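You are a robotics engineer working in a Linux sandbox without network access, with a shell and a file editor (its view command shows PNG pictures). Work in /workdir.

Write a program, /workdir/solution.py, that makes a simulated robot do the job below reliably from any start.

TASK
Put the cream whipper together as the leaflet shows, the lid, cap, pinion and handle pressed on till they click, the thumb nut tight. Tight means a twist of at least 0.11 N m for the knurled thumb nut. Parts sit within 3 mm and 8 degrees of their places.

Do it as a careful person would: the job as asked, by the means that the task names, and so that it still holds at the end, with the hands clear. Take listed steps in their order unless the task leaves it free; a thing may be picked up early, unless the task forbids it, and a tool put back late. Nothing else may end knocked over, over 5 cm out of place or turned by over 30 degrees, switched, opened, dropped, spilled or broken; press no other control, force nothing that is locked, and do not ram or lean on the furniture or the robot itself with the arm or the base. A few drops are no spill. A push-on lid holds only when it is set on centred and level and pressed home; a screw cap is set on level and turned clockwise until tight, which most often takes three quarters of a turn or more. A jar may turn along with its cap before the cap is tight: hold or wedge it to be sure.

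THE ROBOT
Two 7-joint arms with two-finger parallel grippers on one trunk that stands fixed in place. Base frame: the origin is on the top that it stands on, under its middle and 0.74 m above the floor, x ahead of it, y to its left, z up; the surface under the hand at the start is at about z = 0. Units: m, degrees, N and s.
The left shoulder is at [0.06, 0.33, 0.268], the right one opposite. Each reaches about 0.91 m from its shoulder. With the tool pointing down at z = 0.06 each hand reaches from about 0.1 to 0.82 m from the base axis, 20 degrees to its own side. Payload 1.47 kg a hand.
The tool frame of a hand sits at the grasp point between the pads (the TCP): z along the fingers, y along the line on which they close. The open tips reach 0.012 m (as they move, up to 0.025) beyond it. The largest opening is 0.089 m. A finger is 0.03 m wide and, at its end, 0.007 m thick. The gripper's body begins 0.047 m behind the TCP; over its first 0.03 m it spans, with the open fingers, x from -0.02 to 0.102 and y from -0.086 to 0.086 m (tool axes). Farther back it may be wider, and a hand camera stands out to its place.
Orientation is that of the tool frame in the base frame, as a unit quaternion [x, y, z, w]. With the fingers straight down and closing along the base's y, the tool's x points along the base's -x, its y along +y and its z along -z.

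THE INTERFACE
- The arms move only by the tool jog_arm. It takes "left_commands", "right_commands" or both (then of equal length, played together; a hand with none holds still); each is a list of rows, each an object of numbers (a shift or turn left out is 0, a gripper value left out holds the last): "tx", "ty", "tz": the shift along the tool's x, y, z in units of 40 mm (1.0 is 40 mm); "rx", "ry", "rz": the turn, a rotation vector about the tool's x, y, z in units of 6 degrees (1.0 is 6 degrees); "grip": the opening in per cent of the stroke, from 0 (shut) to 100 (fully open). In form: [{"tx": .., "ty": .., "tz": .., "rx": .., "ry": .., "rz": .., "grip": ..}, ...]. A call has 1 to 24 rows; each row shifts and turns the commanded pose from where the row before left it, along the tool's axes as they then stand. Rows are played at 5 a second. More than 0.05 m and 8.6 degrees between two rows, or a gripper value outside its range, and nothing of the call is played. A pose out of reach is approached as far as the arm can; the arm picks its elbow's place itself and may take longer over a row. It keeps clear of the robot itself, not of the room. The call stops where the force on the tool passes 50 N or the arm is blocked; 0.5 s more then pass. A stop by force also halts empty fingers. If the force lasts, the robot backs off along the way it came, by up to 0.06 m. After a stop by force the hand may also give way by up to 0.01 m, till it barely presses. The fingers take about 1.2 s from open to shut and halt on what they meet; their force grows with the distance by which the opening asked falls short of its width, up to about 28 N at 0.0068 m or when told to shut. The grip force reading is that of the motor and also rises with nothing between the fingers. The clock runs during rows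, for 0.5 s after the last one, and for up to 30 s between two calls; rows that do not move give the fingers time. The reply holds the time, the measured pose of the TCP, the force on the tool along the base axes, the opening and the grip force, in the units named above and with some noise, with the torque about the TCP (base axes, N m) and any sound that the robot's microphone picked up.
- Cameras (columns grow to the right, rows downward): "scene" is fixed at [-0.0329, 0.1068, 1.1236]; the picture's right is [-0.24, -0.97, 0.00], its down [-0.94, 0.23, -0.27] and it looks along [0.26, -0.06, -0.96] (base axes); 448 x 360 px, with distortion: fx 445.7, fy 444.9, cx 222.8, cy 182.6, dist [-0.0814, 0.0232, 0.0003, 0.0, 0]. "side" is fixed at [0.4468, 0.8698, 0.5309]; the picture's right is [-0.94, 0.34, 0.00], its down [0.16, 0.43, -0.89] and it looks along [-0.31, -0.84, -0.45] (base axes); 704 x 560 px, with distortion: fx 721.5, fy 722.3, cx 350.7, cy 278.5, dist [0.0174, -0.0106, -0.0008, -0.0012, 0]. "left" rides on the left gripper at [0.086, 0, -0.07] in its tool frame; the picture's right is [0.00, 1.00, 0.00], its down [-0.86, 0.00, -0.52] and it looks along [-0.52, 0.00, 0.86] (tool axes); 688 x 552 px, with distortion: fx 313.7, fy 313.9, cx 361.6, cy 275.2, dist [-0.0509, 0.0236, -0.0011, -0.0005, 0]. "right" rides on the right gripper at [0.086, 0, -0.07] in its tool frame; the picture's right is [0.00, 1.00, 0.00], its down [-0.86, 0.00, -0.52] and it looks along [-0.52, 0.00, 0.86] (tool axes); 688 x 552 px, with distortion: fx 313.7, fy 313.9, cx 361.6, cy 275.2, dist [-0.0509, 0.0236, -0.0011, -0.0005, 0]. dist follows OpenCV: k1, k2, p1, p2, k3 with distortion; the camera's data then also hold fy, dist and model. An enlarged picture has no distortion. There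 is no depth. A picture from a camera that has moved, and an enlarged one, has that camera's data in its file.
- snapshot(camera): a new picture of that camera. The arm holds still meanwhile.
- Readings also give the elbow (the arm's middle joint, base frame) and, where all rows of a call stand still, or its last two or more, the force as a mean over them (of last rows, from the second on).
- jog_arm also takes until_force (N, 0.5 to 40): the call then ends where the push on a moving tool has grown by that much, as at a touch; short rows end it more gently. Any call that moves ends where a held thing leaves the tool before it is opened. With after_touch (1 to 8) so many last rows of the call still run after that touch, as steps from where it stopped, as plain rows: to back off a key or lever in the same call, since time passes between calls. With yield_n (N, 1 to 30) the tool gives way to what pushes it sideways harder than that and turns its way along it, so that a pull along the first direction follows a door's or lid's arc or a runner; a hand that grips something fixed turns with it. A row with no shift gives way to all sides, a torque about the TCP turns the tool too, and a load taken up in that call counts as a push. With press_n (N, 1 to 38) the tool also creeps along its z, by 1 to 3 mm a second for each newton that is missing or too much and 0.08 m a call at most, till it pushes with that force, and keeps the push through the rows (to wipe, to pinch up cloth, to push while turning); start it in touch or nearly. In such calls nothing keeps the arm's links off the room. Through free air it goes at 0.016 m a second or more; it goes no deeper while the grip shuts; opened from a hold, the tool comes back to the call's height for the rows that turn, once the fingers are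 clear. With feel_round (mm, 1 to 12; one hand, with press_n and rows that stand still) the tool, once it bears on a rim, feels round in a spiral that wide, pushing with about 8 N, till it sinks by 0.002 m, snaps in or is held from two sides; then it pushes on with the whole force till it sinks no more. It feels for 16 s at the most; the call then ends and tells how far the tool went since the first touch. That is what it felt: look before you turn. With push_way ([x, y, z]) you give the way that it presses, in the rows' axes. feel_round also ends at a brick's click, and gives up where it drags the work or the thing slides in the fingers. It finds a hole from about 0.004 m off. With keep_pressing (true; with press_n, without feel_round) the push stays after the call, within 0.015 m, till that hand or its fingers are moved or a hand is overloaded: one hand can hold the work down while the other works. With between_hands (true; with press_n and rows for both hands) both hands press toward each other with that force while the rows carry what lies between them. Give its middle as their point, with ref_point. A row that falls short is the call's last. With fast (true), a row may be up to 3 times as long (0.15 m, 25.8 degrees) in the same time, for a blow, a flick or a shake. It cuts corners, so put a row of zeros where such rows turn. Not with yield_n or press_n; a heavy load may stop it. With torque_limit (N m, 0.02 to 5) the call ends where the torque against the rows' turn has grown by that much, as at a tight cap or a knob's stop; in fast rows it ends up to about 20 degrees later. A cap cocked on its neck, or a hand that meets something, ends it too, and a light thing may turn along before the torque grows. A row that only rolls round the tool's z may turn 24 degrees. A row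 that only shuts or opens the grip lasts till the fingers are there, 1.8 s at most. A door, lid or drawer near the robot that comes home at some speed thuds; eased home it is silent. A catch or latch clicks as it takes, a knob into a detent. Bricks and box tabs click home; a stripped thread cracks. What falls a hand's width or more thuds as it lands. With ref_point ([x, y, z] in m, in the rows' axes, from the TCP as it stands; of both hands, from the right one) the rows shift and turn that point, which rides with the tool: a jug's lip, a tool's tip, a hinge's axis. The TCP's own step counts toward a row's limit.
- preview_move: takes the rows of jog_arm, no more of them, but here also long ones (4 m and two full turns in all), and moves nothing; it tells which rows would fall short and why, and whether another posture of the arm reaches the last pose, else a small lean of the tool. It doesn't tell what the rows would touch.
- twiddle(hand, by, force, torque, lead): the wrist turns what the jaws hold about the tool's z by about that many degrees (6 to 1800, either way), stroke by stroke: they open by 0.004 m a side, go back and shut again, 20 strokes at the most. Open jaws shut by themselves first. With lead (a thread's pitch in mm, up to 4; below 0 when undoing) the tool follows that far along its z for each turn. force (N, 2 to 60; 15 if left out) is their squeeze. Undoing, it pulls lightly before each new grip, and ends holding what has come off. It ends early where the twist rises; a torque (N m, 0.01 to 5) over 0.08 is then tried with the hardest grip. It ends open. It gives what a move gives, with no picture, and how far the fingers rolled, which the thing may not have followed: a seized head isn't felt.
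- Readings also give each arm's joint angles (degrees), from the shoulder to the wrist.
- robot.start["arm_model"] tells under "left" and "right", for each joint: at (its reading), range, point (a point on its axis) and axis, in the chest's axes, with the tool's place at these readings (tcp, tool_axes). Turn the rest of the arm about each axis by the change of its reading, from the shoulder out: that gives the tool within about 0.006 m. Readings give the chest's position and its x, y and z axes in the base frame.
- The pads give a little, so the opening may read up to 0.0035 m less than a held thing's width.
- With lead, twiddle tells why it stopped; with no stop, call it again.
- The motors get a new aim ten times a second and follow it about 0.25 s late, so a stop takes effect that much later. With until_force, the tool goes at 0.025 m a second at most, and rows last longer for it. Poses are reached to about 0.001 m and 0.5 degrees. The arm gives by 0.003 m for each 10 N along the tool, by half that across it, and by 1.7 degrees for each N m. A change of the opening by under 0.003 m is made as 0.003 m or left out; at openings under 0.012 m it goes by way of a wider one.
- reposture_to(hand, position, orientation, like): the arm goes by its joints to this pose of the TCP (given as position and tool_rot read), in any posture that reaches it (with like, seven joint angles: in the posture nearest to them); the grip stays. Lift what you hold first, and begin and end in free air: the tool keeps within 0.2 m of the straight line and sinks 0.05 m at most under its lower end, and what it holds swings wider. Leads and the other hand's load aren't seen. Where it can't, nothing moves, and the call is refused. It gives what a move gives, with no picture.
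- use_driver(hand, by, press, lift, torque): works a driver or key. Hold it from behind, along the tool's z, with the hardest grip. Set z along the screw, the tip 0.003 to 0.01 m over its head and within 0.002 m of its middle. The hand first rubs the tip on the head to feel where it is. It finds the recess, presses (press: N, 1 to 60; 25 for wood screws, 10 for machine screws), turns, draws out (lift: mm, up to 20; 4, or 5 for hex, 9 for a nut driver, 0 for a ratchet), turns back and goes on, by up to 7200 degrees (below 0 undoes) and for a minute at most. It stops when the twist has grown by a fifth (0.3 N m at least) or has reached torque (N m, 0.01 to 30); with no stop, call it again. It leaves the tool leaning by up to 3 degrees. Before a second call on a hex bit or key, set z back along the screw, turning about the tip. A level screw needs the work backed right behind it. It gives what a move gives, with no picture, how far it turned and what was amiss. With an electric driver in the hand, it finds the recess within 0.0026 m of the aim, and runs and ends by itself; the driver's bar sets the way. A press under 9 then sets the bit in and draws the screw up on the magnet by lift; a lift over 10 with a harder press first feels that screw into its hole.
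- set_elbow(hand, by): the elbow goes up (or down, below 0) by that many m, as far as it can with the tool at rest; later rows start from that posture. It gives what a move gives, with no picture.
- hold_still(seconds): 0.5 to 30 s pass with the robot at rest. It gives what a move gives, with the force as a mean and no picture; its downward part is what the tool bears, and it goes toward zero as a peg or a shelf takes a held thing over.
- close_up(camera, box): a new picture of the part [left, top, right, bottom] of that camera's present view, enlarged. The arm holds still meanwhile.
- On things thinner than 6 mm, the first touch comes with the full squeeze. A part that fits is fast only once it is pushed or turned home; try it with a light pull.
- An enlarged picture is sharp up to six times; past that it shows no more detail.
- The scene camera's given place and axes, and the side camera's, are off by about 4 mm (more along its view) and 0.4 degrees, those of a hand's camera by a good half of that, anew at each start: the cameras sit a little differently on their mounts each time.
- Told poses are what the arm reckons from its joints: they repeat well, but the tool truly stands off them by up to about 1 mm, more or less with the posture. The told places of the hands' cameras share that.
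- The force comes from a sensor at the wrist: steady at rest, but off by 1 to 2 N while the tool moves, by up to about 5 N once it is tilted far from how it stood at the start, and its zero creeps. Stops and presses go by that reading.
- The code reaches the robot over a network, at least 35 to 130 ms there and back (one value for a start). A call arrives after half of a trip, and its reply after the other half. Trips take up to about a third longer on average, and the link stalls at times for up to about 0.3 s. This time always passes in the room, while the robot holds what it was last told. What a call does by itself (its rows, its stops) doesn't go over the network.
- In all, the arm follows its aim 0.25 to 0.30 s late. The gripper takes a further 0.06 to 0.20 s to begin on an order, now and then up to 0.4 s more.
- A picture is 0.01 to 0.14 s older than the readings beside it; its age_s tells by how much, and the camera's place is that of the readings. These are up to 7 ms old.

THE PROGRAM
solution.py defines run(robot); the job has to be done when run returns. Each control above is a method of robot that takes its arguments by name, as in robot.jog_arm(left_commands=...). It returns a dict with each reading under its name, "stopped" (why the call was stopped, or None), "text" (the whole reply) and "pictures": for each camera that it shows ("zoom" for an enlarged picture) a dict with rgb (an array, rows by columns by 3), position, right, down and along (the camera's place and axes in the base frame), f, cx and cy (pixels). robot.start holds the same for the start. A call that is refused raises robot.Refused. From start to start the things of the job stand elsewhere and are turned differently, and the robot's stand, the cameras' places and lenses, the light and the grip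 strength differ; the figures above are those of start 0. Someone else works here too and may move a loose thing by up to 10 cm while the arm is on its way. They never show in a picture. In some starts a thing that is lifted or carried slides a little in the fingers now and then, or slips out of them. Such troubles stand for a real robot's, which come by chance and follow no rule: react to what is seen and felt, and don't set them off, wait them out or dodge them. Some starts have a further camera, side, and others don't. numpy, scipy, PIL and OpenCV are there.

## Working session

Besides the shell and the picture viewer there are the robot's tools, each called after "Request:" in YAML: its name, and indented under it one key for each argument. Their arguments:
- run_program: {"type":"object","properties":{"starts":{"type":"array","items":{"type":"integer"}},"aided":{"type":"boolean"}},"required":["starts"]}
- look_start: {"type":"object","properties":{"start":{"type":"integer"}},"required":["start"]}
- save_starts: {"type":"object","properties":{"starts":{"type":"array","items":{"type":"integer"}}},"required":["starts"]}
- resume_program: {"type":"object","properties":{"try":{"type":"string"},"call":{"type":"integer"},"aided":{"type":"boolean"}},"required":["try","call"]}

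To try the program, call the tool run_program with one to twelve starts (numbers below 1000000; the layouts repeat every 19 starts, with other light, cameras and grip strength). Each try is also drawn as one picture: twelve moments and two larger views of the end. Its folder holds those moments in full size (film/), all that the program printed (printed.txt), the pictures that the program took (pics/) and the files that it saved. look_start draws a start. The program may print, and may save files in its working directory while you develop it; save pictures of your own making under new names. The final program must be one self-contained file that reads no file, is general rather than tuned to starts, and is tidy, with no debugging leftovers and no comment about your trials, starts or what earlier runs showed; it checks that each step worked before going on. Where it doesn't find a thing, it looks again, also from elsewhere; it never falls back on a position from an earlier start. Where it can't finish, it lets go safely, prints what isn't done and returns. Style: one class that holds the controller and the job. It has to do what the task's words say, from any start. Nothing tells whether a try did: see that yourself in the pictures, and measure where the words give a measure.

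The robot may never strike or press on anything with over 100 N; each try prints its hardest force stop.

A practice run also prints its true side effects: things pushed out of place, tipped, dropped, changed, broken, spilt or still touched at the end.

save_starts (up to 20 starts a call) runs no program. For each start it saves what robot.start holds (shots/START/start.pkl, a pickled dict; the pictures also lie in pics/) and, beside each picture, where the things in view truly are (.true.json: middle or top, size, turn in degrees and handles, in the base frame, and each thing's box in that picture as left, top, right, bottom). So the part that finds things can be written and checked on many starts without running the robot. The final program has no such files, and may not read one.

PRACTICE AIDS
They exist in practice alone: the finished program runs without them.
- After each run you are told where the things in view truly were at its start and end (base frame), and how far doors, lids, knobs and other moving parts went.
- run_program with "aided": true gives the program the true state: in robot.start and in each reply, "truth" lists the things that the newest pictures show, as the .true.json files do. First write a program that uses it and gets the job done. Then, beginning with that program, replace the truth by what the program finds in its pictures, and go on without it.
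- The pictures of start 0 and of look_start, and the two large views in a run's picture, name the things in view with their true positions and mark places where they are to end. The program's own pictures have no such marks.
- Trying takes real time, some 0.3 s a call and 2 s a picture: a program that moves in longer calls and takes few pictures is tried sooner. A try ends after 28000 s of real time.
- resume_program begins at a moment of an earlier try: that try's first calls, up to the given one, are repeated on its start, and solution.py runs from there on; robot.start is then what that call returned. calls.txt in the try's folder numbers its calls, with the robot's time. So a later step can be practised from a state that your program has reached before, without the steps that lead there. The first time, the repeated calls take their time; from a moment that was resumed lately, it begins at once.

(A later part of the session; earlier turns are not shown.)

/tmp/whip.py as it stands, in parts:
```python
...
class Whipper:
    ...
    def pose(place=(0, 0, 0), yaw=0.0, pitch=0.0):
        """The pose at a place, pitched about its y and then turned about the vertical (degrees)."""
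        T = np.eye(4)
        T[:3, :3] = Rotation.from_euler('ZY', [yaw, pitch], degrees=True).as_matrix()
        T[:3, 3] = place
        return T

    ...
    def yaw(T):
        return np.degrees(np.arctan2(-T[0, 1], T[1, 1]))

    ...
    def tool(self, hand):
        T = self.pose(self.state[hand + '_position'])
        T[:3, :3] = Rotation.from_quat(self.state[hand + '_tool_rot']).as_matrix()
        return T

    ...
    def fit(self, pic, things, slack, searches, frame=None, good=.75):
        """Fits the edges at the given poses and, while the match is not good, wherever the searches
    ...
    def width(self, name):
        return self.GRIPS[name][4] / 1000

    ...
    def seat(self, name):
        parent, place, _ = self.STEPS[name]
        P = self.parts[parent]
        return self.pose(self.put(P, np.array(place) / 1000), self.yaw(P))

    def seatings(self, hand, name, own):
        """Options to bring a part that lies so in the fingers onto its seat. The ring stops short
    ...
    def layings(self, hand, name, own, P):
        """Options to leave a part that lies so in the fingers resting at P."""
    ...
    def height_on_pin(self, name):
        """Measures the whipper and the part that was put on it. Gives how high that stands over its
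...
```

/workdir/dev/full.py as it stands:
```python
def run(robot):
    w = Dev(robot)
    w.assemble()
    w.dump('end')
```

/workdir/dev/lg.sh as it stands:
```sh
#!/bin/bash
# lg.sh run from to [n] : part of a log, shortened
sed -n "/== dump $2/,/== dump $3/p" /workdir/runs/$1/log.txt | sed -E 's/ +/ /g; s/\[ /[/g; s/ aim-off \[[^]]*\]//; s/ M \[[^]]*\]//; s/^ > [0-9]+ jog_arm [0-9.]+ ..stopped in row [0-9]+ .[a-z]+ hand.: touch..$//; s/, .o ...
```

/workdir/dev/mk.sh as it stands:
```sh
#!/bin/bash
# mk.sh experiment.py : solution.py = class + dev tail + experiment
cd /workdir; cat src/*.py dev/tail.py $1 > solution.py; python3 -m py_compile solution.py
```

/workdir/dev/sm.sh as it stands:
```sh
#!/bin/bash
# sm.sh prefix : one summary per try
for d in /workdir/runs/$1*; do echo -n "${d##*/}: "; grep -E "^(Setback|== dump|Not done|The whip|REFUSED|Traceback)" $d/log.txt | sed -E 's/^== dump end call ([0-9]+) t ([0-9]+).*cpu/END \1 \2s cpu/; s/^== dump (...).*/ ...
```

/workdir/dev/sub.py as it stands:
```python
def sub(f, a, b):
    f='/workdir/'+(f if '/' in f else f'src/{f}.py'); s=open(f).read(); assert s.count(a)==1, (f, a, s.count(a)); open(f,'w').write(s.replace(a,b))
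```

```bash
cd /workdir && cat > dev/ctx.sh <<'E'
#!/bin/bash
# ctx.sh run pattern before after [nth]
n=$(grep -n "$2" /workdir/runs/$1/log.txt | sed -n "${5:-1}p" | cut -d: -f1); echo "--- $1"
sed -n "$((n-$3)),$((n+$4))p" /workdir/runs/$1/log.txt | sed -E 's/ +/ /g; s/\[ /[/g; s/ aim-off \[[^]]*\]//; s/ M \[[^]]*\]//; s/, .orientation.: array\([^)]*\)//' | grep -v "still there" | cut -c1-${6:-200}
E
chmod +x dev/ctx.sh; dev/ctx.sh 029_start44 "not get the handle" 7 3; dev/ctx.sh 029_start54 "not get the handle" 7 3;  dev/ctx.sh 029_start54 "no room" 1 22 2 | grep -v identify; dev/ctx.sh 029_start44 "nut is not where" 3 8;  dev/ctx.sh 029_start44 "REFUSED" 1 2; for p in dasher ring lid cap pinion spacer wheel nut handle; do echo -n "$p "; grep -h -A1 "_seated_$p" runs/02[579]*/log.txt | grep "seated off" | sed -E 's/.*\[ *([-0-9.]+) +([-0-9.]+) +([-0-9.]+) *\].*/\3/' | sort -n | tr '\n' ' '; echo; done
```

```text
--- 029_start44
Setback: the handle is not where it was.
spot handle [0.2 0.13 0. ] 0.76 ['handle']
k141_identify_handle s93 at [198.68 166.5 7.35] lean 86.0 yaw 0.7
 -> handle 0.93
k142_measure_handle s95 at [199.07 166.49 7.05] lean 86.0 yaw 0.7 ERR [1.4 0.05 -0.16] tilt 86
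 gripped handle off [-0.36 0.16 -1.05] tilt 60 l t 966.7 F [0.2, -0.3, -0.6] w 0.0199
k143_load_handle s90 at [200.41 141. 31.57] lean 87.3 yaw -8.8 own [8.56 0.4 57.53] change [-1.24 0.4 0.72] rot [0.72 1.18 -0. ] ERR [1.09 0.53 -2.22] tilt 86
Setback: the left hand does not get the handle to its place.
 carry 0 False [0.1 0.1 0.1 0.1 0.1 0.1 0.1 0.1 0.1 0.1 0.1 0.1 0.1]
k144_load_handle s92 at [282.16 199.94 38.95] lean 0.3 yaw -120.3 own [8.3 0.39 57.92] change [-0.26 -0. 0.38] rot [0.06 0.07 -0. ] ERR [-0.87 1.05 -1.55] tilt 1
 > 537 jog_arm 983.1 ['stopped in row 5 (left hand): touch']
--- 029_start54
Setback: the handle is not where it was.
spot handle [0.36 -0.01 0. ] 0.77 ['handle']
k154_identify_handle s92 at [359.24 25.3 7.1 ] lean 86.0 yaw 0.5
 -> handle 0.92
k155_measure_handle s95 at [360.08 25.65 7.09] lean 86.0 yaw 0.4 ERR [1.25 -0.78 -0.11] tilt 86
 gripped handle off [-0.44 -0.67 -0.11] tilt 60 r t 1039.9 F [0.1, 0.7, 0.1] w 0.0191
k156_load_handle s91 at [360.7 0.6 31.15] lean 87.8 yaw 3.6 own [9.9 -0.29 60.19] change [0.2 -0.29 2.43] rot [-0.05 1.91 0. ] ERR [0.86 0.12 -1.85] tilt 86
Setback: the right hand does not get the handle to its place.
 carry 0 False [0.1 0.1 0.1 0.1 0.1 0.1 0.1 0.1 0.1 0.1]
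k157_load_handle s91 at [421.01 -80.75 38.75] lean 0.2 yaw -60.1 own [9.9 -0.26 60.13] change [-0. 0.03 -0.06] rot [-0.05 0.2 -0. ] ERR [-0.03 -1.65 -0.75] tilt 3
 > 535 jog_arm 1054.8 ['stopped in row 5 (right hand): touch']
--- 029_start54
 > 254 jog_arm 435.6 ['stopped in row 12 (left hand): touch']
Setback: there is no room to take the pinion.
spot nut [0.2 0.13 0. ] 0.99 ['handle', 'pinion', 'nut']
 -> pinion 0.7
k097_measure_pinion s65 at [203.23 143.47 9.65] lean 90.0 yaw -13.8 ERR [-0.98 -1.15 -0.35] tilt 90
 gripped pinion off [0.13 -0.25 -0.23] tilt 50 l t 477.8 F [0.7, 0.2, -0.3] w 0.0187
k098_load_pinion s73 at [207.43 165.29 39.56] lean 91.7 yaw 161.7 own [-15.98 -1.02 10.73] change [0.46 -1.02 -0.87] rot [0.28 -1.85 -0.01] ERR [-0.78 -1.33 0.15] tilt 90
k099_load_pinion s75 at [388. 189.54 48.37] lean 89.9 yaw 28.8 own [-16.16 -1.06 10.87] change [-0.18 -0.03 0.14] rot [0.03 0.07 -0. ] ERR [-0.88 -1.37 -0.61] tilt 88
 > 282 jog_arm 491.4 ['stopped in row 5 (left hand): touch']
 laid pinion short 0.0000 lean 90 tilt 52 l t 491.4 F [1.0, 0.6, 0.5] w 0.0187
k100_measure_pinion s34 at [391.93 187.42 9.67] lean 90.0 yaw 117.4 ERR [1.15 -1.15 -0.33] tilt 90
Setback: the pinion is not where it was.
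--- 029_start44
 TRUTH nut [241. -164. 8.] -> [203. -167. 8.] tilt 0 call 411
 TRUTH nut [203. -167. 8.] -> [186. -168. 8.] tilt 0 call 412
k120_measure_nut s11 at [220.23 -153.69 0. ] lean 0.0 yaw 90.0 ERR [34.23 14.31 -0.5 ] tilt 0
Setback: the nut is not where it was.
 TRUTH nut [186. -168. 8.] -> [143. -171. 8.] tilt 0 call 413
spot nut [0.15 -0.17 0. ] 0.82 ['nut']
k121_identify_nut s71 at [144.6 -171.5 1.61] lean 0.0 yaw 90.0
k122_identify_nut s24 at [161.08 -171.63 12.46] lean 90.0 yaw -93.5
k123_identify_nut s41 at [144.4 -171.54 15.44] lean 180.0 yaw -90.0
 -> nut 0.71
k124_measure_nut s62 at [142.88 -170.75 0.19] lean 0.0 yaw 90.0 ERR [-0.12 0.25 -0.31] tilt 0
--- 029_start44
 laid pinion short 0.0000 lean 90 tilt 6 l t 405.0 F [0.1, -0.6, 0.7] w 0.0192
REFUSED 281 reposture_to [24. 40. 5. 44. -19. 93. -73.] {'hand': 'right', 'position': array([0.35, 0.32, 0.29]), 'like': array([71.63, 62.87, 10.06, 14.11, -28.61, 96.74, -109.5 ])} it found no way th
k093_measure_pinion s69 at [386.97 331.35 9.42] lean 90.0 yaw 131.7 ERR [-1.13 -0.34 -0.58] tilt 90
 gripped pinion off [0.34 0.14 -0.39] tilt 20 r t 433.7 F [0.2, 0.0, 0.3] w 0.0196
dasher -1.04 -0.83 -0.77 -0.76 -0.74 -0.72 -0.69 -0.69 -0.68 -0.64 -0.63 -0.62 -0.6 -0.58 -0.58 -0.57 -0.55 -0.54 -0.54 -0.49 -0.48 -0.43 -0.33 
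ring -0.06 -0.06 -0.03 -0.03 -0.01 0.02 0.03 0.03 0.05 0.07 0.08 0.11 0.14 0.14 0.15 0.15 0.16 0.18 0.2 0.22 0.36 
lid -0.52 -0.39 -0.38 -0.37 -0.34 -0.33 -0.32 -0.31 -0.2 -0.18 -0.11 -0.08 -0.02 0.05 0.1 0.1 0.12 0.16 0.16 0.24 0.52 
cap 0.45 0.5 0.6 0.72 0.79 0.88 0.91 0.91 0.94 0.96 0.98 1.05 1.07 1.07 1.13 1.16 1.2 1.24 1.43 1.49 1.56 
pinion -0.59 -0.54 -0.45 -0.45 -0.39 -0.29 -0.29 -0.18 -0.15 -0.14 -0.13 -0.11 -0.1 -0.07 -0.07 -0.05 -0.05 0.09 0.35 
spacer -0.62 -0.4 -0.33 -0.29 -0.28 -0.26 -0.25 -0.21 -0.17 0. 0.06 0.14 0.16 0.16 0.17 0.17 0.2 0.23 0.24 
wheel -0.17 -0.05 0.18 0.21 0.23 0.24 0.26 0.27 0.31 0.32 0.33 0.33 0.33 0.34 0.34 0.37 0.39 0.42 0.43 0.45 0.46 0.46 0.46 0.48 0.5 0.51 0.71 
nut 0.63 0.69 0.77 0.8 0.96 1.01 1.07 1.1 1.14 1.15 1.22 1.29 2.08 
handle -2.03 -1.72 -1.57 -1.51 -1.42 -1.24 -1.22 -1.21 -1.17 -1.07 -0.87 -0.87 -0.67 -0.42 -0.41 -0.13 0.33 
```

```bash
cd /workdir && . dev/env && python3 - <<'E'
from sub import sub
sub('g_grasp','''    def seatings(self, hand, name, own):
        """Options to bring a part that lies so in the fingers onto its seat. The ring stops short
        of it, where the inner finger meets the jar's rim."""''','''    def seatings(self, hand, name, own, play=0):
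        """Options to bring a part that lies so in the fingers, give or take some degrees of play,
        onto its seat. The ring stops short of it, where the inner finger meets the jar's rim."""''')
sub('g_grasp',"if self.lean(own) < (173 if name in ('ring', 'nut') else 154):","if 180 - self.lean(own) + play > (9 if name in ('ring', 'nut') else 30):")
sub('g_grasp','''    def layings(self, hand, name, own, P):
        """Options to leave a part that lies so in the fingers resting at P."""
        lean, opening = self.lean(P), self.width(name) + .012
        lying = 30 < lean < 150
''','''    def layings(self, hand, name, own, P, play=0):
        """Options to leave a part that lies so in the fingers resting at P."""
        lean, opening = self.lean(P), self.width(name) + .012
        lying = 30 < lean < 150
        heading = self.heading(P) if lying else self.yaw(P)
''')
sub('g_grasp',"self.pose(yaw=self.yaw(P) + turn * (not lying), pitch","self.pose(yaw=heading + turn * (not lying), pitch")
sub('g_grasp',"if short < .003 and tool[2, 2] < -.4:","if short < .004 - .0003 * play and 180 - self.lean(tool) + play < 70:")
sub('g_grasp',"facings = np.degrees(np.arctan2(T[1, 2], T[0, 2])) + np.array([0, 180])","facings = self.heading(T) + np.array([0, 180])")
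sub('g_grasp',"ends = self.seatings(hand, name, own) if P is None else self.layings(hand, name, own, P)","ends = self.seatings(hand, name, own, 5) if P is None else self.layings(hand, name, own, P, 5)")
sub('b_geom','''    @staticmethod
    def lean(T):''','''    @staticmethod
    def heading(T):
        """The way that the top of a lying part points."""
        return np.degrees(np.arctan2(T[1, 2], T[0, 2]))

    @staticmethod
    def lean(T):''')
sub('f_look','''        searches = [(.004, (0,), (0, 1)), (.018, range(-16, 17, 8), (0, 2)), (.006, range(-6, 7, 3), (0, 2)),
                    (.018, range(-48, 49, 8), (0, 2)), (.004, range(-6, 7, 3), (0, 1))]
        T, share = self.fit(pic, [(name, pic['tool'] @ own)], slack, searches, pic['tool'][:3, :3], .72)
''','''        near = [(.004, (0,), (0, 1)), (.018, range(-16, 17, 8), (0, 2)), (.006, range(-6, 7, 3), (0, 2)),
                (.004, range(-6, 7, 3), (0, 1))]
        T, share = self.fit(pic, [(name, pic['tool'] @ own)], slack, near, pic['tool'][:3, :3], .72)
        if share < .55:
            far = [(.018, range(-48, 49, 8), (0, 2)), *near[2:]]
            T, share = self.fit(pic, [(name, T)], slack, far, pic['tool'][:3, :3], .72)
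''')
sub('i_job',"seated = self.height_on_pin(name) < .0025","seated = self.height_on_pin(name) < (.004 if to_fasten and self.fast else .0025)")
sub('a_head',"TRIES = 12","TRIES = 20")
E
sed -i 's/if name==.dasher. and n==1:.*/pass/' dev/t_plan.py; time python3 dev/t_plan.py "(0,3,7,9,11,16)" | cut -c1-330
```

```text
layout 3 | das r0/0 2s | rin l0/0 s14.0 2s | lid l0/0 0s | cap r0/0 1s | pin r20>(0.36,-0.20,L0) r10/10 5s | spa l0/0 3s | whe r0/0 0s | nut r0/0 2s | han l20>(0.40,-0.06,L86) l40>(0.38,-0.06,L0) l0/0 12s
layout 7 | das r0/0 2s | rin l0/0 s14.0 2s | lid r0/0 0s | cap l0/0 2s | pin l20>(0.32,-0.08,L0) l10/10 5s | spa r0/0 3s | whe r0/0 0s | nut l0/0 1s | han l20>(0.40,-0.04,L0) l0/0 4s
layout 0 | das l5/5 4s | rin l10>(0.30,0.34,L0) r0/0 s14.0 13s | lid r0/0 1s | cap l0/0 2s | pin l10>(0.31,-0.18,L90) l20>(0.30,-0.18,L0) l10/10 14s | spa r20/20 6s | whe l0/0 0s | nut r0/0 1s | han l55>(0.24,-0.10,L86) l40>(0.22,-0.10,L0) l0/0 11s
layout 11 | das r0/0 2s | rin r0/0 s14.0 3s | lid l0/0 0s | cap l0/0 2s | pin r20>(0.28,0.24,L0) r10/10 5s | spa r0/0 3s | whe r0/0 0s | nut l0/0 1s | han l40>(0.34,0.00,L0) r0/0 4s
layout 9 | das l10/10 6s | rin r0/0 s14.0 2s | lid l0/0 1s | cap r0/0 1s | pin r20>(0.21,0.14,L90) l60>(0.20,0.14,L0) r10/10 12s | spa l0/0 2s | whe r10/10 3s | nut r0/0 1s | han r10>(0.22,0.14,L86) l40>(0.20,0.14,L0) r0/0 9s
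layout 16 | das r0/0 2s | rin l0/0 s14.0 2s | lid l0/0 0s | cap l0/0 2s | pin FAIL 48s | spa r0/0 3s | whe r10/10 3s | nut r0/0 1s | han r40>(0.36,0.00,L0) r0/0 4s
real	2m16.747s
user	3m33.166s
sys	0m0.870s
```

```bash
cd /workdir && dev/mk.sh dev/full.py && cp -r src dev/src_030
```

```text
(no output)
```

Request:
run_program:
  starts: [57,59,60,61,62,66,67,69,71,72,74,75]
  aided: true

```text
start 57: the program ran to its end; ended at 976 s after 520 calls; force stops 0; side effects: none; picture: runs/030_start57/film.png
truly, at the start (base frame, m): whipper jar middle [0.316, 0.116, 0.055], turned 81.0 degrees; wooden dasher middle [0.133, 0.176, 0.062], turned 81.0 degrees; rubber sealing ring middle [0.197, 0.333, 0.004], turned -69.0 degrees; black spacer middle [0.206, 0.087, 0.005], turned -172.0 degrees; crank wheel middle [0.168, -0.042, 0.012], turned -123.0 degrees; whipper lid middle [0.305, -0.137, 0.028], turned 20.0 degrees; strainer cap middle [0.307, -0.278, 0.009], turned -74.0 degrees; brass pinion middle [0.156, -0.169, 0.01], turned -134.0 degrees; knurled thumb nut middle [0.439, -0.376, 0.008], turned 3.0 degrees; crank handle middle [0.107, 0.043, 0.009], turned 142.0 degrees; whipper leaflet middle [0.563, -0.02, 0.133], turned -87.0 degrees
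truly, at the end (base frame, m): whipper jar middle [0.312, 0.114, 0.055], turned 78.0 degrees; wooden dasher middle [0.312, 0.114, 0.071], turned 121.0 degrees; rubber sealing ring middle [0.312, 0.113, 0.098], turned -98.0 degrees; black spacer middle [0.298, 0.158, 0.121], turned -76.0 degrees; crank wheel middle [0.298, 0.158, 0.137], turned 102.0 degrees; whipper lid middle [0.312, 0.114, 0.13], turned 107.0 degrees; strainer cap middle [0.35, 0.113, 0.125], turned 163.0 degrees; brass pinion middle [0.312, 0.114, 0.131], turned -135.0 degrees; knurled thumb nut middle [0.298, 0.158, 0.151], turned 150.0 degrees; crank handle middle [0.293, 0.184, 0.158], turned -171.0 degrees

start 59: the program ran to its end; ended at 832 s after 473 calls; force stops 0; side effects: none; picture: runs/030_start59/film.png
truly, at the start (base frame, m): whipper jar middle [0.033, 0.16, 0.055], turned 58.0 degrees; wooden dasher middle [0.223, 0.346, 0.062], turned 103.0 degrees; rubber sealing ring middle [0.27, 0.519, 0.004], turned 100.0 degrees; black spacer middle [0.339, 0.03, 0.005], turned -170.0 degrees; crank wheel middle [0.195, -0.239, 0.012], turned 166.0 degrees; whipper lid middle [0.292, 0.125, 0.028], turned -6.0 degrees; strainer cap middle [0.118, -0.074, 0.009], turned 126.0 degrees; brass pinion middle [0.086, 0.427, 0.01], turned 97.0 degrees; knurled thumb nut middle [0.168, 0.151, 0.008], turned 111.0 degrees; crank handle middle [0.204, 0.229, 0.009], turned -177.0 degrees; whipper leaflet middle [0.512, 0.164, 0.133], turned -91.0 degrees
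truly, at the end (base frame, m): whipper jar middle [0.034, 0.167, 0.055], turned 56.0 degrees; wooden dasher middle [0.034, 0.167, 0.071], turned -11.0 degrees; rubber sealing ring middle [0.034, 0.167, 0.098], turned -43.0 degrees; black spacer middle [-0.011, 0.176, 0.121], turned 130.0 degrees; crank wheel middle [-0.011, 0.177, 0.137], turned 173.0 degrees; whipper lid middle [0.034, 0.167, 0.13], turned 168.0 degrees; strainer cap middle [0.053, 0.2, 0.125], turned 104.0 degrees; brass pinion middle [0.034, 0.167, 0.131], turned 175.0 degrees; knurled thumb nut middle [-0.011, 0.177, 0.151], turned 91.0 degrees; crank handle middle [-0.038, 0.18, 0.158], turned 179.0 degrees

start 60: the program ran to its end; ended at 1308 s after 633 calls; force stops 0; side effects: none; picture: runs/030_start60/film.png
truly, at the start (base frame, m): whipper jar middle [0.205, 0.067, 0.055], turned -144.0 degrees; wooden dasher middle [0.38, 0.193, 0.062], turned -57.0 degrees; rubber sealing ring middle [0.464, 0.404, 0.004], turned -83.0 degrees; black spacer middle [0.275, -0.053, 0.005], turned -165.0 degrees; crank wheel middle [0.483, -0.37, 0.012], turned 14.0 degrees; whipper lid middle [0.321, -0.21, 0.028], turned -6.0 degrees; strainer cap middle [0.338, -0.399, 0.009], turned 8.0 degrees; brass pinion middle [0.4, 0.017, 0.01], turned 72.0 degrees; knurled thumb nut middle [0.47, -0.056, 0.008], turned -47.0 degrees; crank handle middle [0.198, 0.238, 0.009], turned 117.0 degrees; whipper leaflet middle [0.663, -0.037, 0.133], turned -84.0 degrees
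truly, at the end (base frame, m): whipper jar middle [0.202, 0.071, 0.055], turned -151.0 degrees; wooden dasher middle [0.202, 0.071, 0.071], turned 117.0 degrees; rubber sealing ring middle [0.203, 0.07, 0.098], turned -112.0 degrees; black spacer middle [0.223, 0.111, 0.121], turned -174.0 degrees; crank wheel middle [0.223, 0.111, 0.137], turned 63.0 degrees; whipper lid middle [0.202, 0.071, 0.13], turned 63.0 degrees; strainer cap middle [0.229, 0.044, 0.125], turned 61.0 degrees; brass pinion middle [0.202, 0.071, 0.131], turned 79.0 degrees; knurled thumb nut middle [0.223, 0.112, 0.151], turned 31.0 degrees; crank handle middle [0.235, 0.136, 0.158], turned -120.0 degrees

start 61: the program ran to its end; ended at 1140 s after 651 calls; force stops 0; side effects: none; picture: runs/030_start61/film.png
truly, at the start (base frame, m): whipper jar middle [0.386, 0.112, 0.055], turned 115.0 degrees; wooden dasher middle [0.344, 0.308, 0.062], turned -82.0 degrees; rubber sealing ring middle [0.377, 0.482, 0.004], turned 126.0 degrees; black spacer middle [0.214, 0.029, 0.005], turned 105.0 degrees; crank wheel middle [0.279, -0.278, 0.012], turned 28.0 degrees; whipper lid middle [0.38, -0.156, 0.028], turned -3.0 degrees; strainer cap middle [0.394, -0.005, 0.009], turned 122.0 degrees; brass pinion middle [0.149, 0.069, 0.01], turned -133.0 degrees; knurled thumb nut middle [0.202, -0.034, 0.008], turned 1.0 degrees; crank handle middle [0.265, 0.154, 0.009], turned 133.0 degrees; whipper leaflet middle [0.63, 0.18, 0.133], turned -97.0 degrees
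truly, at the end (base frame, m): whipper jar middle [0.383, 0.121, 0.055], turned 110.0 degrees; wooden dasher middle [0.383, 0.121, 0.071], turned -96.0 degrees; rubber sealing ring middle [0.384, 0.122, 0.098], turned -178.0 degrees; black spacer middle [0.386, 0.167, 0.121], turned 104.0 degrees; crank wheel middle [0.387, 0.167, 0.137], turned 86.0 degrees; whipper lid middle [0.383, 0.121, 0.13], turned 85.0 degrees; strainer cap middle [0.418, 0.107, 0.125], turned -121.0 degrees; brass pinion middle [0.383, 0.121, 0.131], turned 42.0 degrees; knurled thumb nut middle [0.386, 0.167, 0.151], turned -15.0 degrees; crank handle middle [0.388, 0.194, 0.158], turned 96.0 degrees

start 62: the program ran to its end; ended at 1018 s after 540 calls; force stops 0; side effects: none; picture: runs/030_start62/film.png
truly, at the start (base frame, m): whipper jar middle [0.408, 0.105, 0.055], turned 89.0 degrees; wooden dasher middle [0.388, 0.243, 0.062], turned 53.0 degrees; rubber sealing ring middle [0.376, 0.424, 0.004], turned 66.0 degrees; black spacer middle [0.408, -0.014, 0.005], turned 130.0 degrees; crank wheel middle [0.182, -0.241, 0.012], turned 130.0 degrees; whipper lid middle [0.401, -0.249, 0.028], turned -133.0 degrees; strainer cap middle [0.388, -0.418, 0.009], turned -97.0 degrees; brass pinion middle [0.185, 0.062, 0.01], turned -144.0 degrees; knurled thumb nut middle [0.345, 0.0, 0.008], turned -128.0 degrees; crank handle middle [0.271, 0.083, 0.009], turned -29.0 degrees; whipper leaflet middle [0.663, 0.041, 0.133], turned -105.0 degrees
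truly, at the end (base frame, m): whipper jar middle [0.403, 0.103, 0.055], turned 85.0 degrees; wooden dasher middle [0.403, 0.104, 0.071], turned 91.0 degrees; rubber sealing ring middle [0.403, 0.104, 0.098], turned 120.0 degrees; black spacer middle [0.406, 0.149, 0.121], turned 145.0 degrees; crank wheel middle [0.406, 0.149, 0.137], turned 87.0 degrees; whipper lid middle [0.403, 0.103, 0.13], turned 86.0 degrees; strainer cap middle [0.438, 0.089, 0.125], turned -41.0 degrees; brass pinion middle [0.403, 0.104, 0.131], turned 129.0 degrees; knurled thumb nut middle [0.406, 0.149, 0.151], turned -42.0 degrees; crank handle middle [0.407, 0.176, 0.158], turned -117.0 degrees

start 66: the program ran to its end; ended at 969 s after 545 calls; force stops 0; side effects: none; picture: runs/030_start66/film.png
truly, at the start (base frame, m): whipper jar middle [0.334, -0.041, 0.055], turned -6.0 degrees; wooden dasher middle [0.123, 0.202, 0.062], turned 166.0 degrees; rubber sealing ring middle [0.274, 0.218, 0.004], turned 129.0 degrees; black spacer middle [0.449, -0.089, 0.005], turned -61.0 degrees; crank wheel middle [0.23, -0.412, 0.012], turned 66.0 degrees; whipper lid middle [0.336, -0.233, 0.028], turned -35.0 degrees; strainer cap middle [0.387, -0.446, 0.009], turned 111.0 degrees; brass pinion middle [0.276, 0.058, 0.01], turned -35.0 degrees; knurled thumb nut middle [0.355, -0.37, 0.008], turned 175.0 degrees; crank handle middle [0.476, 0.009, 0.009], turned 5.0 degrees; cream pancheon middle [0.682, -0.56, 0.04], turned -90.0 degrees; whipper leaflet middle [0.647, -0.045, 0.133], turned -86.0 degrees
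truly, at the end (base frame, m): whipper jar middle [0.335, -0.042, 0.055], turned -7.0 degrees; wooden dasher middle [0.335, -0.042, 0.071], turned -178.0 degrees; rubber sealing ring middle [0.334, -0.042, 0.098], turned 90.0 degrees; black spacer middle [0.364, -0.077, 0.121], turned -143.0 degrees; crank wheel middle [0.364, -0.077, 0.137], turned -48.0 degrees; whipper lid middle [0.335, -0.042, 0.13], turned -50.0 degrees; strainer cap middle [0.299, -0.056, 0.125], turned -130.0 degrees; brass pinion middle [0.335, -0.042, 0.131], turned -149.0 degrees; knurled thumb nut middle [0.364, -0.077, 0.151], turned -39.0 degrees; crank handle middle [0.382, -0.097, 0.158], turned 57.0 degrees

start 67: the program ran to its end; ended at 960 s after 535 calls; force stops 0; side effects: none; picture: runs/030_start67/film.png
truly, at the start (base frame, m): whipper jar middle [0.293, -0.103, 0.055], turned -54.0 degrees; wooden dasher middle [0.357, 0.072, 0.062], turned 87.0 degrees; rubber sealing ring middle [0.265, 0.381, 0.004], turned -70.0 degrees; black spacer middle [0.115, -0.153, 0.005], turned -93.0 degrees; crank wheel middle [0.194, -0.43, 0.012], turned 130.0 degrees; whipper lid middle [0.467, -0.374, 0.028], turned 140.0 degrees; strainer cap middle [0.478, -0.19, 0.009], turned 60.0 degrees; brass pinion middle [0.446, 0.176, 0.01], turned -48.0 degrees; knurled thumb nut middle [0.416, -0.147, 0.008], turned -30.0 degrees; crank handle middle [0.444, 0.013, 0.009], turned 18.0 degrees; whipper leaflet middle [0.671, -0.034, 0.133], turned -92.0 degrees
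truly, at the end (base frame, m): whipper jar middle [0.292, -0.103, 0.055], turned -58.0 degrees; wooden dasher middle [0.292, -0.103, 0.071], turned 146.0 degrees; rubber sealing ring middle [0.292, -0.103, 0.098], turned -36.0 degrees; black spacer middle [0.289, -0.148, 0.121], turned -136.0 degrees; crank wheel middle [0.289, -0.148, 0.137], turned -98.0 degrees; whipper lid middle [0.292, -0.103, 0.13], turned -95.0 degrees; strainer cap middle [0.258, -0.088, 0.125], turned -125.0 degrees; brass pinion middle [0.292, -0.103, 0.131], turned -163.0 degrees; knurled thumb nut middle [0.289, -0.149, 0.151], turned -69.0 degrees; crank handle middle [0.285, -0.175, 0.158], turned 107.0 degrees

start 69: the program ran to its end; ended at 905 s after 484 calls; force stops 0; side effects: none; picture: runs/030_start69/film.png
truly, at the start (base frame, m): whipper jar middle [0.396, -0.001, 0.055], turned 157.0 degrees; wooden dasher middle [0.143, 0.054, 0.062], turned 75.0 degrees; rubber sealing ring middle [0.441, 0.337, 0.004], turned 167.0 degrees; black spacer middle [0.207, -0.105, 0.005], turned -81.0 degrees; crank wheel middle [0.243, -0.391, 0.012], turned -129.0 degrees; whipper lid middle [0.438, -0.47, 0.028], turned 94.0 degrees; strainer cap middle [0.385, -0.184, 0.009], turned -77.0 degrees; brass pinion middle [0.371, 0.146, 0.01], turned 103.0 degrees; knurled thumb nut middle [0.443, -0.284, 0.008], turned 180.0 degrees; crank handle middle [0.425, 0.221, 0.009], turned -142.0 degrees; whipper leaflet middle [0.599, -0.071, 0.133], turned -93.0 degrees
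truly, at the end (base frame, m): whipper jar middle [0.396, -0.001, 0.055], turned 158.0 degrees; wooden dasher middle [0.396, -0.001, 0.071], turned -69.0 degrees; rubber sealing ring middle [0.396, -0.002, 0.098], turned 107.0 degrees; black spacer middle [0.35, 0.006, 0.121], turned 21.0 degrees; crank wheel middle [0.351, 0.006, 0.137], turned 172.0 degrees; whipper lid middle [0.396, -0.001, 0.13], turned 171.0 degrees; strainer cap middle [0.413, 0.033, 0.125], turned -36.0 degrees; brass pinion middle [0.396, -0.001, 0.131], turned 105.0 degrees; knurled thumb nut middle [0.35, 0.006, 0.151], turned 148.0 degrees; crank handle middle [0.324, 0.01, 0.158], turned -148.0 degrees

start 71: the program ran to its end; ended at 827 s after 469 calls; force stops 0; side effects: none; picture: runs/030_start71/film.png
truly, at the start (base frame, m): whipper jar middle [0.42, -0.049, 0.055], turned -79.0 degrees; wooden dasher middle [0.508, 0.267, 0.062], turned 59.0 degrees; rubber sealing ring middle [0.241, 0.343, 0.004], turned 108.0 degrees; black spacer middle [0.258, -0.001, 0.005], turned 101.0 degrees; crank wheel middle [0.303, -0.423, 0.012], turned -85.0 degrees; whipper lid middle [0.349, -0.216, 0.028], turned -9.0 degrees; strainer cap middle [0.463, -0.306, 0.009], turned -135.0 degrees; brass pinion middle [0.229, 0.062, 0.01], turned -78.0 degrees; knurled thumb nut middle [0.145, 0.042, 0.008], turned -35.0 degrees; crank handle middle [0.451, 0.113, 0.009], turned 61.0 degrees; whipper leaflet middle [0.686, -0.014, 0.133], turned -92.0 degrees
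truly, at the end (base frame, m): whipper jar middle [0.418, -0.047, 0.055], turned -81.0 degrees; wooden dasher middle [0.418, -0.047, 0.071], turned -57.0 degrees; rubber sealing ring middle [0.418, -0.046, 0.098], turned -112.0 degrees; black spacer middle [0.419, -0.001, 0.121], turned 39.0 degrees; crank wheel middle [0.419, -0.001, 0.137], turned 89.0 degrees; whipper lid middle [0.418, -0.047, 0.13], turned 89.0 degrees; strainer cap middle [0.453, -0.06, 0.125], turned -155.0 degrees; brass pinion middle [0.418, -0.047, 0.131], turned 100.0 degrees; knurled thumb nut middle [0.419, -0.001, 0.151], turned 11.0 degrees; crank handle middle [0.419, 0.026, 0.158], turned 109.0 degrees

start 72: the program ran to its end; ended at 936 s after 543 calls; force stops 0; side effects: none; picture: runs/030_start72/film.png
truly, at the start (base frame, m): whipper jar middle [0.363, -0.058, 0.055], turned 164.0 degrees; wooden dasher middle [0.089, 0.127, 0.062], turned -136.0 degrees; rubber sealing ring middle [0.363, 0.339, 0.004], turned 57.0 degrees; black spacer middle [0.309, -0.371, 0.005], turned -11.0 degrees; crank wheel middle [0.193, -0.241, 0.012], turned -129.0 degrees; whipper lid middle [0.348, -0.24, 0.028], turned -94.0 degrees; strainer cap middle [0.237, -0.089, 0.009], turned 155.0 degrees; brass pinion middle [0.233, -0.026, 0.01], turned 109.0 degrees; knurled thumb nut middle [0.252, 0.084, 0.008], turned -18.0 degrees; crank handle middle [0.19, 0.077, 0.009], turned -63.0 degrees; whipper leaflet middle [0.621, -0.019, 0.133], turned -87.0 degrees
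truly, at the end (base frame, m): whipper jar middle [0.36, -0.059, 0.055], turned 160.0 degrees; wooden dasher middle [0.361, -0.06, 0.071], turned 158.0 degrees; rubber sealing ring middle [0.359, -0.06, 0.098], turned -125.0 degrees; black spacer middle [0.328, -0.092, 0.121], turned 70.0 degrees; crank wheel middle [0.328, -0.092, 0.137], turned -129.0 degrees; whipper lid middle [0.36, -0.059, 0.13], turned -134.0 degrees; strainer cap middle [0.342, -0.026, 0.125], turned 91.0 degrees; brass pinion middle [0.361, -0.06, 0.131], turned 105.0 degrees; knurled thumb nut middle [0.328, -0.093, 0.151], turned -48.0 degrees; crank handle middle [0.311, -0.113, 0.158], turned 95.0 degrees

start 74: the program ran to its end; ended at 902 s after 510 calls; force stops 0; side effects: none; picture: runs/030_start74/film.png
truly, at the start (base frame, m): whipper jar middle [0.212, 0.094, 0.055], turned -136.0 degrees; wooden dasher middle [0.381, 0.166, 0.062], turned 153.0 degrees; rubber sealing ring middle [0.35, 0.449, 0.004], turned -148.0 degrees; black spacer middle [0.3, -0.327, 0.005], turned -80.0 degrees; crank wheel middle [0.433, -0.404, 0.012], turned 104.0 degrees; whipper lid middle [0.304, -0.137, 0.028], turned -128.0 degrees; strainer cap middle [0.241, -0.424, 0.009], turned -45.0 degrees; brass pinion middle [0.37, 0.281, 0.01], turned 55.0 degrees; knurled thumb nut middle [0.085, -0.036, 0.008], turned -149.0 degrees; crank handle middle [0.224, 0.274, 0.009], turned 43.0 degrees; whipper leaflet middle [0.584, -0.009, 0.133], turned -90.0 degrees
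truly, at the end (base frame, m): whipper jar middle [0.212, 0.102, 0.055], turned -146.0 degrees; wooden dasher middle [0.212, 0.103, 0.071], turned 139.0 degrees; rubber sealing ring middle [0.212, 0.102, 0.098], turned 120.0 degrees; black spacer middle [0.247, 0.132, 0.121], turned 128.0 degrees; crank wheel middle [0.247, 0.132, 0.137], turned 40.0 degrees; whipper lid middle [0.212, 0.102, 0.13], turned 40.0 degrees; strainer cap middle [0.226, 0.067, 0.125], turned -54.0 degrees; brass pinion middle [0.212, 0.103, 0.131], turned -9.0 degrees; knurled thumb nut middle [0.247, 0.132, 0.151], turned -87.0 degrees; crank handle middle [0.268, 0.149, 0.158], turned -55.0 degrees

start 75: the program ran to its end; ended at 919 s after 489 calls; force stops 0; side effects: none; picture: runs/030_start75/film.png
truly, at the start (base frame, m): whipper jar middle [0.313, 0.062, 0.055], turned -1.0 degrees; wooden dasher middle [0.241, 0.198, 0.062], turned -131.0 degrees; rubber sealing ring middle [0.324, 0.412, 0.004], turned -159.0 degrees; black spacer middle [0.482, 0.214, 0.005], turned -125.0 degrees; crank wheel middle [0.18, -0.289, 0.012], turned -180.0 degrees; whipper lid middle [0.455, -0.05, 0.028], turned 8.0 degrees; strainer cap middle [0.473, 0.081, 0.009], turned -89.0 degrees; brass pinion middle [0.104, 0.183, 0.01], turned -11.0 degrees; knurled thumb nut middle [0.155, -0.045, 0.008], turned 153.0 degrees; crank handle middle [0.243, 0.535, 0.009], turned 130.0 degrees; whipper leaflet middle [0.642, 0.224, 0.133], turned -91.0 degrees
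truly, at the end (base frame, m): whipper jar middle [0.314, 0.063, 0.055], turned 1.0 degrees; wooden dasher middle [0.314, 0.063, 0.071], turned -108.0 degrees; rubber sealing ring middle [0.314, 0.063, 0.098], turned 42.0 degrees; black spacer middle [0.359, 0.056, 0.121], turned 175.0 degrees; crank wheel middle [0.359, 0.056, 0.137], turned -8.0 degrees; whipper lid middle [0.314, 0.063, 0.13], turned -9.0 degrees; strainer cap middle [0.297, 0.029, 0.125], turned 51.0 degrees; brass pinion middle [0.314, 0.063, 0.131], turned 96.0 degrees; knurled thumb nut middle [0.36, 0.056, 0.151], turned -58.0 degrees; crank handle middle [0.386, 0.052, 0.158], turned -43.0 degrees
```

```bash
cd /workdir; dev/sm.sh 030 900; grep -h "^ *> " runs/030_*/log.txt | sed -E 's/^ *> [0-9]+ ([a-z_]+) [0-9.]+/\1/; s/[0-9.]+/N/g; s/left|right/H/' | sort | uniq -c | sort -rn | head -30 | cut -c1-230
```

```text
030_start57: das rin !ring has slipped out of the fingers. 2xREF lid cap pin spa whe nut han The whipper is put together. END 520 975s cpu 166 
030_start59: das rin lid cap pin spa whe nut han REF The whipper is put together. END 473 831s cpu 134 
030_start60: das rin lid cap pin spa !spacer does not go on. whe nut !jar is not where it was. !nut is not in its place. han 4xSetback: there is no room to take the handle. 2xREF 2xSetback: there is no room to take the handle. The whipper is put together. END 633 1307s cpu 420 
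030_start61: das rin !ring has slipped out of the fingers. lid !lid has slipped out of the fingers. cap !cap does not go on. pin 2x!pinion has slipped out of the fingers. spa whe nut !jar is not where it was. han Setback: there is no room to take the handle. !handle has slipped out of the fingers. The whipper is put together. END 651 1140s cpu 237 
030_start62: das rin lid cap pin spa whe !wheel is not where it was. nut han The whipper is put together. END 540 1018s cpu 159 
030_start66: das rin lid cap pin spa whe nut han The whipper is put together. END 545 969s cpu 136 
030_start67: das rin !fingers missed the ring. lid cap pin spa whe !fingers met something on their way to the wheel. nut !jar is not where it was. han The whipper is put together. END 535 959s cpu 163 
030_start69: das rin lid cap pin spa !spacer does not go on. whe nut han The whipper is put together. END 484 904s cpu 127 
030_start71: das rin lid cap pin spa whe nut han The whipper is put together. END 469 826s cpu 116 
030_start72: das !dasher has slipped out of the fingers. rin REF lid cap pin spa whe nut han The whipper is put together. END 543 936s cpu 153 
030_start74: das rin lid cap pin spa whe nut han The whipper is put together. END 510 902s cpu 144 
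030_start75: das rin lid cap pin spa whe nut !fingers missed the nut. han The whipper is put together. END 489 919s cpu 125 
    170 jog_arm ['stopped in row N (H hand): touch']
     48 jog_arm ['heard: snap']
     24 twiddle ['fingers rolled: N', 'strokes: N']
     12 twiddle ['fingers rolled: N', 'strokes: N', 'stopped: the twist at the wrist rose to the torque asked for']
      1 preview_move ["H hand would fall short: row N, N, N, N, N, N, N, N, N (row N: the arm would meet the robot's body; short by N m and N degrees; another posture of the arm reaches the last pose)"]
      1 preview_move ["H hand would fall short: row N, N (row N: the arm would meet the robot's body; short by N m and N degrees; no clear posture reaches the last pose from here; it does with the tool turned by [N"]
      1 preview_move ["H hand would fall short: row N, N (row N: the arm would meet the robot's body; short by N m and N degrees; no clear posture reaches the last pose from here; it does with the tool turned by [-"]
      1 jog_arm ['the H tool went since the first touch: [N, -N, -N]']
      1 jog_arm ['stopped in row N (H hand): the held thing left the tool; the commanded pose is now the measured one']
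      1 jog_arm ['H hand out of reach, approached as far as the arm can: row N (row N: the arm would meet the other arm; short by N m and N degrees)']
```

View /workdir/runs/030_start60/film.png

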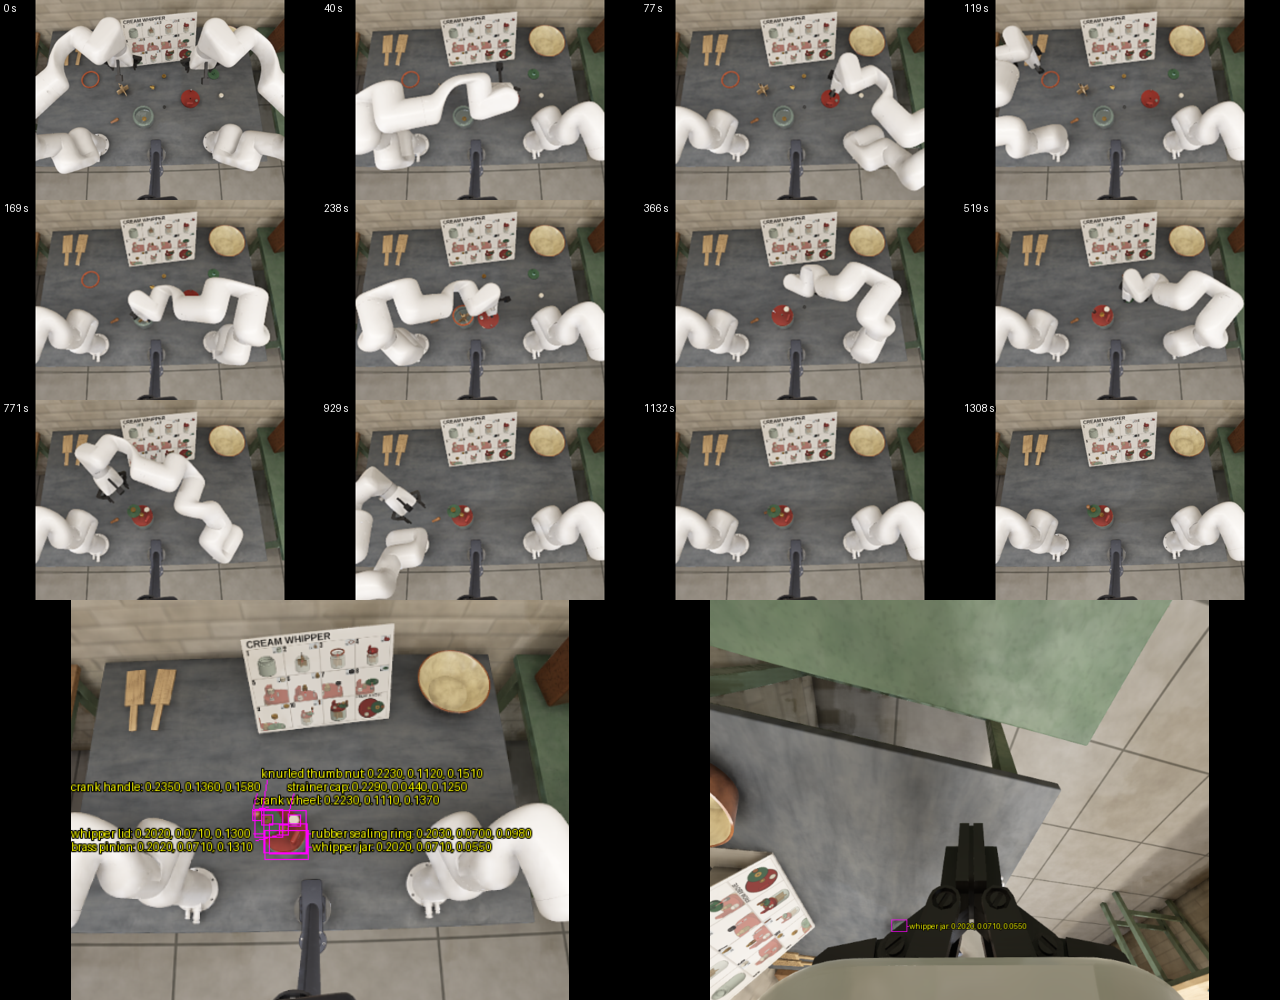

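```bash
cd /workdir && . dev/env; for d in runs/030_* runs/029_*; do echo -n "${d##*start}: "; grep "crank off" $d/log.txt | awk '{printf "%.1f ",$3}'; echo -n " | "; done; echo; dev/ctx.sh 030_start60 "nut is not in" 22 8; dev/lg.sh 030_start60 handle end 200 170 | grep -v -e identify -e still | head -40
```

```text
57: -0.1 -4.9  | 59: 1.3 4.0  | 60: -0.1 -0.2  | 61: 0.5 0.3  | 62: 0.2 2.3  | 66: 17.4 -115.7 1.5 2.2  | 67: -15.4 -2.8 -3.3  | 69: 0.2 0.8  | 71: -0.1 -0.0  | 72: 0.2 99.3 70.5 43.3 16.5 4.2  | 74: -0.2 -0.3  | 75: -0.0 0.6  | 39: 0.4 0.6  | 44: 0.2 -0.3  | 45: -1.9  | 46: 0.8 1.3  | 51: 0.3 0.6  | 54: 0.8 -2.4  | 
--- 030_start60
 > 392 twiddle 695.8 ['fingers rolled: 900.0', 'strokes: 7']
 twiddled [2.02 0.81 34.65] r t 695.8 F [0.3, 0.3, 0.1] w 0.0375
 > 393 twiddle 732.5 ['fingers rolled: 347.0', 'strokes: 5', 'stopped: the twist at the wrist rose to the torque asked for']
 twiddled [2.32 -0.29 33.15] r t 732.5 F [0.2, 0.8, -0.1] w 0.0375
k122_whipper_lid s41 at [201.66 71.33 102.68] lean 0.0 yaw 66.5 ERR [-0.33 0.35 0.08] tilt 0
Setback: the jar is not where it was.
k123_whipper_lid s71 at [200.57 71.32 102.33] lean 0.0 yaw 63.3 ERR [-1.43 0.33 -0.27] tilt 0
k124_crank_wheel s45 at [221.26 112.41 125.61] lean 0.0 yaw 62.8 ERR [-1.74 0.41 0.11] tilt 0
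k125_whipper_lid s74 at [200.43 71.14 102.36] lean 0.0 yaw 63.3 ERR [-1.56 0.15 -0.24] tilt 0
k126_crank_wheel s49 at [221.13 112.23 125.64] lean 0.0 yaw 62.8 ERR [-1.87 0.23 0.14] tilt 0
k127_whipper_lid s74 at [200.41 71.13 102.37] lean 0.0 yaw 63.3 ERR [-1.58 0.14 -0.23] tilt 0
k128_crank_wheel s48 at [221.1 112.22 125.65] lean 0.0 yaw 62.8 ERR [-1.9 0.22 0.15] tilt 0
k129_seated_nut s76 at [220.52 111.79 146.94] lean 0.6 yaw 163.3 ERR [-2.41 -0.25 3.44] tilt 0
 seated off [-0.59 -0.44 4.08] yaw 99.99864812787744
k130_whipper_lid s72 at [201.11 70.68 102.46] lean 0.0 yaw 63.1 ERR [-0.89 -0.3 -0.14] tilt 0
k131_crank_wheel s49 at [221.89 111.73 125.74] lean 0.0 yaw 62.8 ERR [-1.11 -0.27 0.24] tilt 0
k132_seated_nut s70 at [221.4 112.52 143.33] lean 4.1 yaw 163.1 ERR [-1.28 0.09 -0.18] tilt 0
 seated off [-0.49 0.78 0.4 ] yaw 99.93053233058185
k133_whipper_lid s67 at [201.18 70.88 102.57] lean 0.0 yaw 63.1 ERR [-0.81 -0.1 -0.03] tilt 0
k134_crank_wheel s39 at [222. 111.92 125.84] lean 0.0 yaw 62.9 ERR [-1. -0.08 0.34] tilt 0
k135_seated_nut s71 at [221.41 110.92 143.41] lean 4.0 yaw 163.1 ERR [-1.28 -0.65 -0.11] tilt 0
 seated off [-0.59 -1. 0.37] yaw 100.04731938468561
Setback: the nut is not in its place.
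k136_whipper_lid s73 at [200.53 70.98 102.44] lean 0.0 yaw 63.2 ERR [-1.46 -0.01 -0.16] tilt 0
k137_crank_wheel s50 at [221.25 112.06 125.71] lean 0.0 yaw 62.8 ERR [-1.75 0.06 0.21] tilt 0
k138_seated_nut s72 at [221.37 111.7 145.27] lean 0.9 yaw 163.2 ERR [-1.74 -0.33 1.76] tilt 0
 seated off [0.11 -0.37 2.36] yaw 100.00748771145722
k139_whipper_lid s70 at [200.55 70.9 102.44] lean 0.0 yaw 63.2 ERR [-1.44 -0.09 -0.16] tilt 0
k140_crank_wheel s49 at [221.27 111.98 125.71] lean 0.0 yaw 62.8 ERR [-1.73 -0.02 0.21] tilt 0
k141_seated_nut s70 at [221.31 111.7 145.13] lean 0.5 yaw 163.2 ERR [-1.75 -0.3 1.63] tilt 0
 seated off [0.04 -0.29 2.23] yaw 100.0017011453888
== dump handle call 423 t 781.6 cpu 117
Setback: there is no room to take the handle.
spot handle [0.2 0.23 0. ] 0.75 ['handle']
 -> handle 0.91
 > 436 preview_move 868.9 ["left hand would fall short: row 1, 2 (row 1: the arm would meet the robot's body; short by 0.024 m and 0.0 degrees; no clear posture reaches t
 TRUTH handle [198. 238. 9.] -> [202. 235. 9.] tilt 86 call 442
Setback: there is no room to take the handle.
 TRUTH handle [202. 235. 9.] -> [204. 230. 9.] tilt 86 call 443
spot handle [0.21 0.22 0. ] 0.74 ['handle']
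 -> handle 0.91
 > 454 preview_move 929.4 ["left hand would fall short: row 1, 2 (row 1: the arm would meet the robot's body; short by 0.012 m and 0.0 degrees; no clear posture reaches t
 TRUTH handle [203. 229. 9.] -> [233. 176. 9.] tilt 86 call 460
Setback: there is no room to take the handle.
 TRUTH handle [233. 176. 9.] -> [237. 170. 9.] tilt 86 call 461
spot handle [0.24 0.16 0. ] 0.74 ['handle']
 -> handle 0.88
Setback: there is no room to take the handle.
spot handle [0.24 0.16 0. ] 0.77 ['handle']
 -> handle 0.91
REFUSED 492 reposture_to [16. 23. 11. 78. -1. 94. 17.] {'hand': 'right', 'position': array([0.22, 0.21, 0.24]), 'like': array([60.23, 37.36, 16.73, 62.75, -1.69, 99.33, 2
REFUSED 494 reposture_to [19. 1. 14. 106. 4. 87. 24.] {'hand': 'right', 'position': array([0.22, 0.21, 0.24]), 'like': array([60.23, 37.36, 16.73, 62.75, -1.69, 99.33, 25
 > 496 jog_arm 1059.9 ['right hand out of reach, approached as far as the arm can: row 4 (row 4: the arm would meet the other arm; short by 0.02 m and 0.0 degrees)']
 TRUTH handle [241. 166. 9.] -> [243. 162. 9.] tilt 86 call 505
Setback: there is no room to take the handle.
 TRUTH handle [243. 162. 9.] -> [246. 159. 9.] tilt 86 call 506
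spot handle [0.25 0.15 0. ] 0.69 ['handle']
 -> None 0
spot handle [0.24 0.18 0. ] 0.6 ['handle']
 -> None 0
spot bowl [0.64 0.51 0. ] 0.33 ['bowl']
 -> None 0
spot handle [0.24 0.18 0. ] 0.78 ['handle']
 -> handle 0.47
 TRUTH handle [248. 160. 9.] -> [279. 151. 9.] tilt 86 call 531
Setback: there is no room to take the handle.
 TRUTH handle [279. 151. 9.] -> [285. 149. 9.] tilt 86 call 532
spot handle [0.28 0.14 0. ] 0.66 ['handle']
 -> handle 0.53
k155_measure_handle s86 at [294.05 173.75 7.56] lean 86.0 yaw -22.8 ERR [-0.82 1.3 0.34] tilt 86
 gripped handle off [0.2 0.46 0.28] tilt 55 l t 1186.4 F [0.6, -0.1, 0.5] w 0.0201
```

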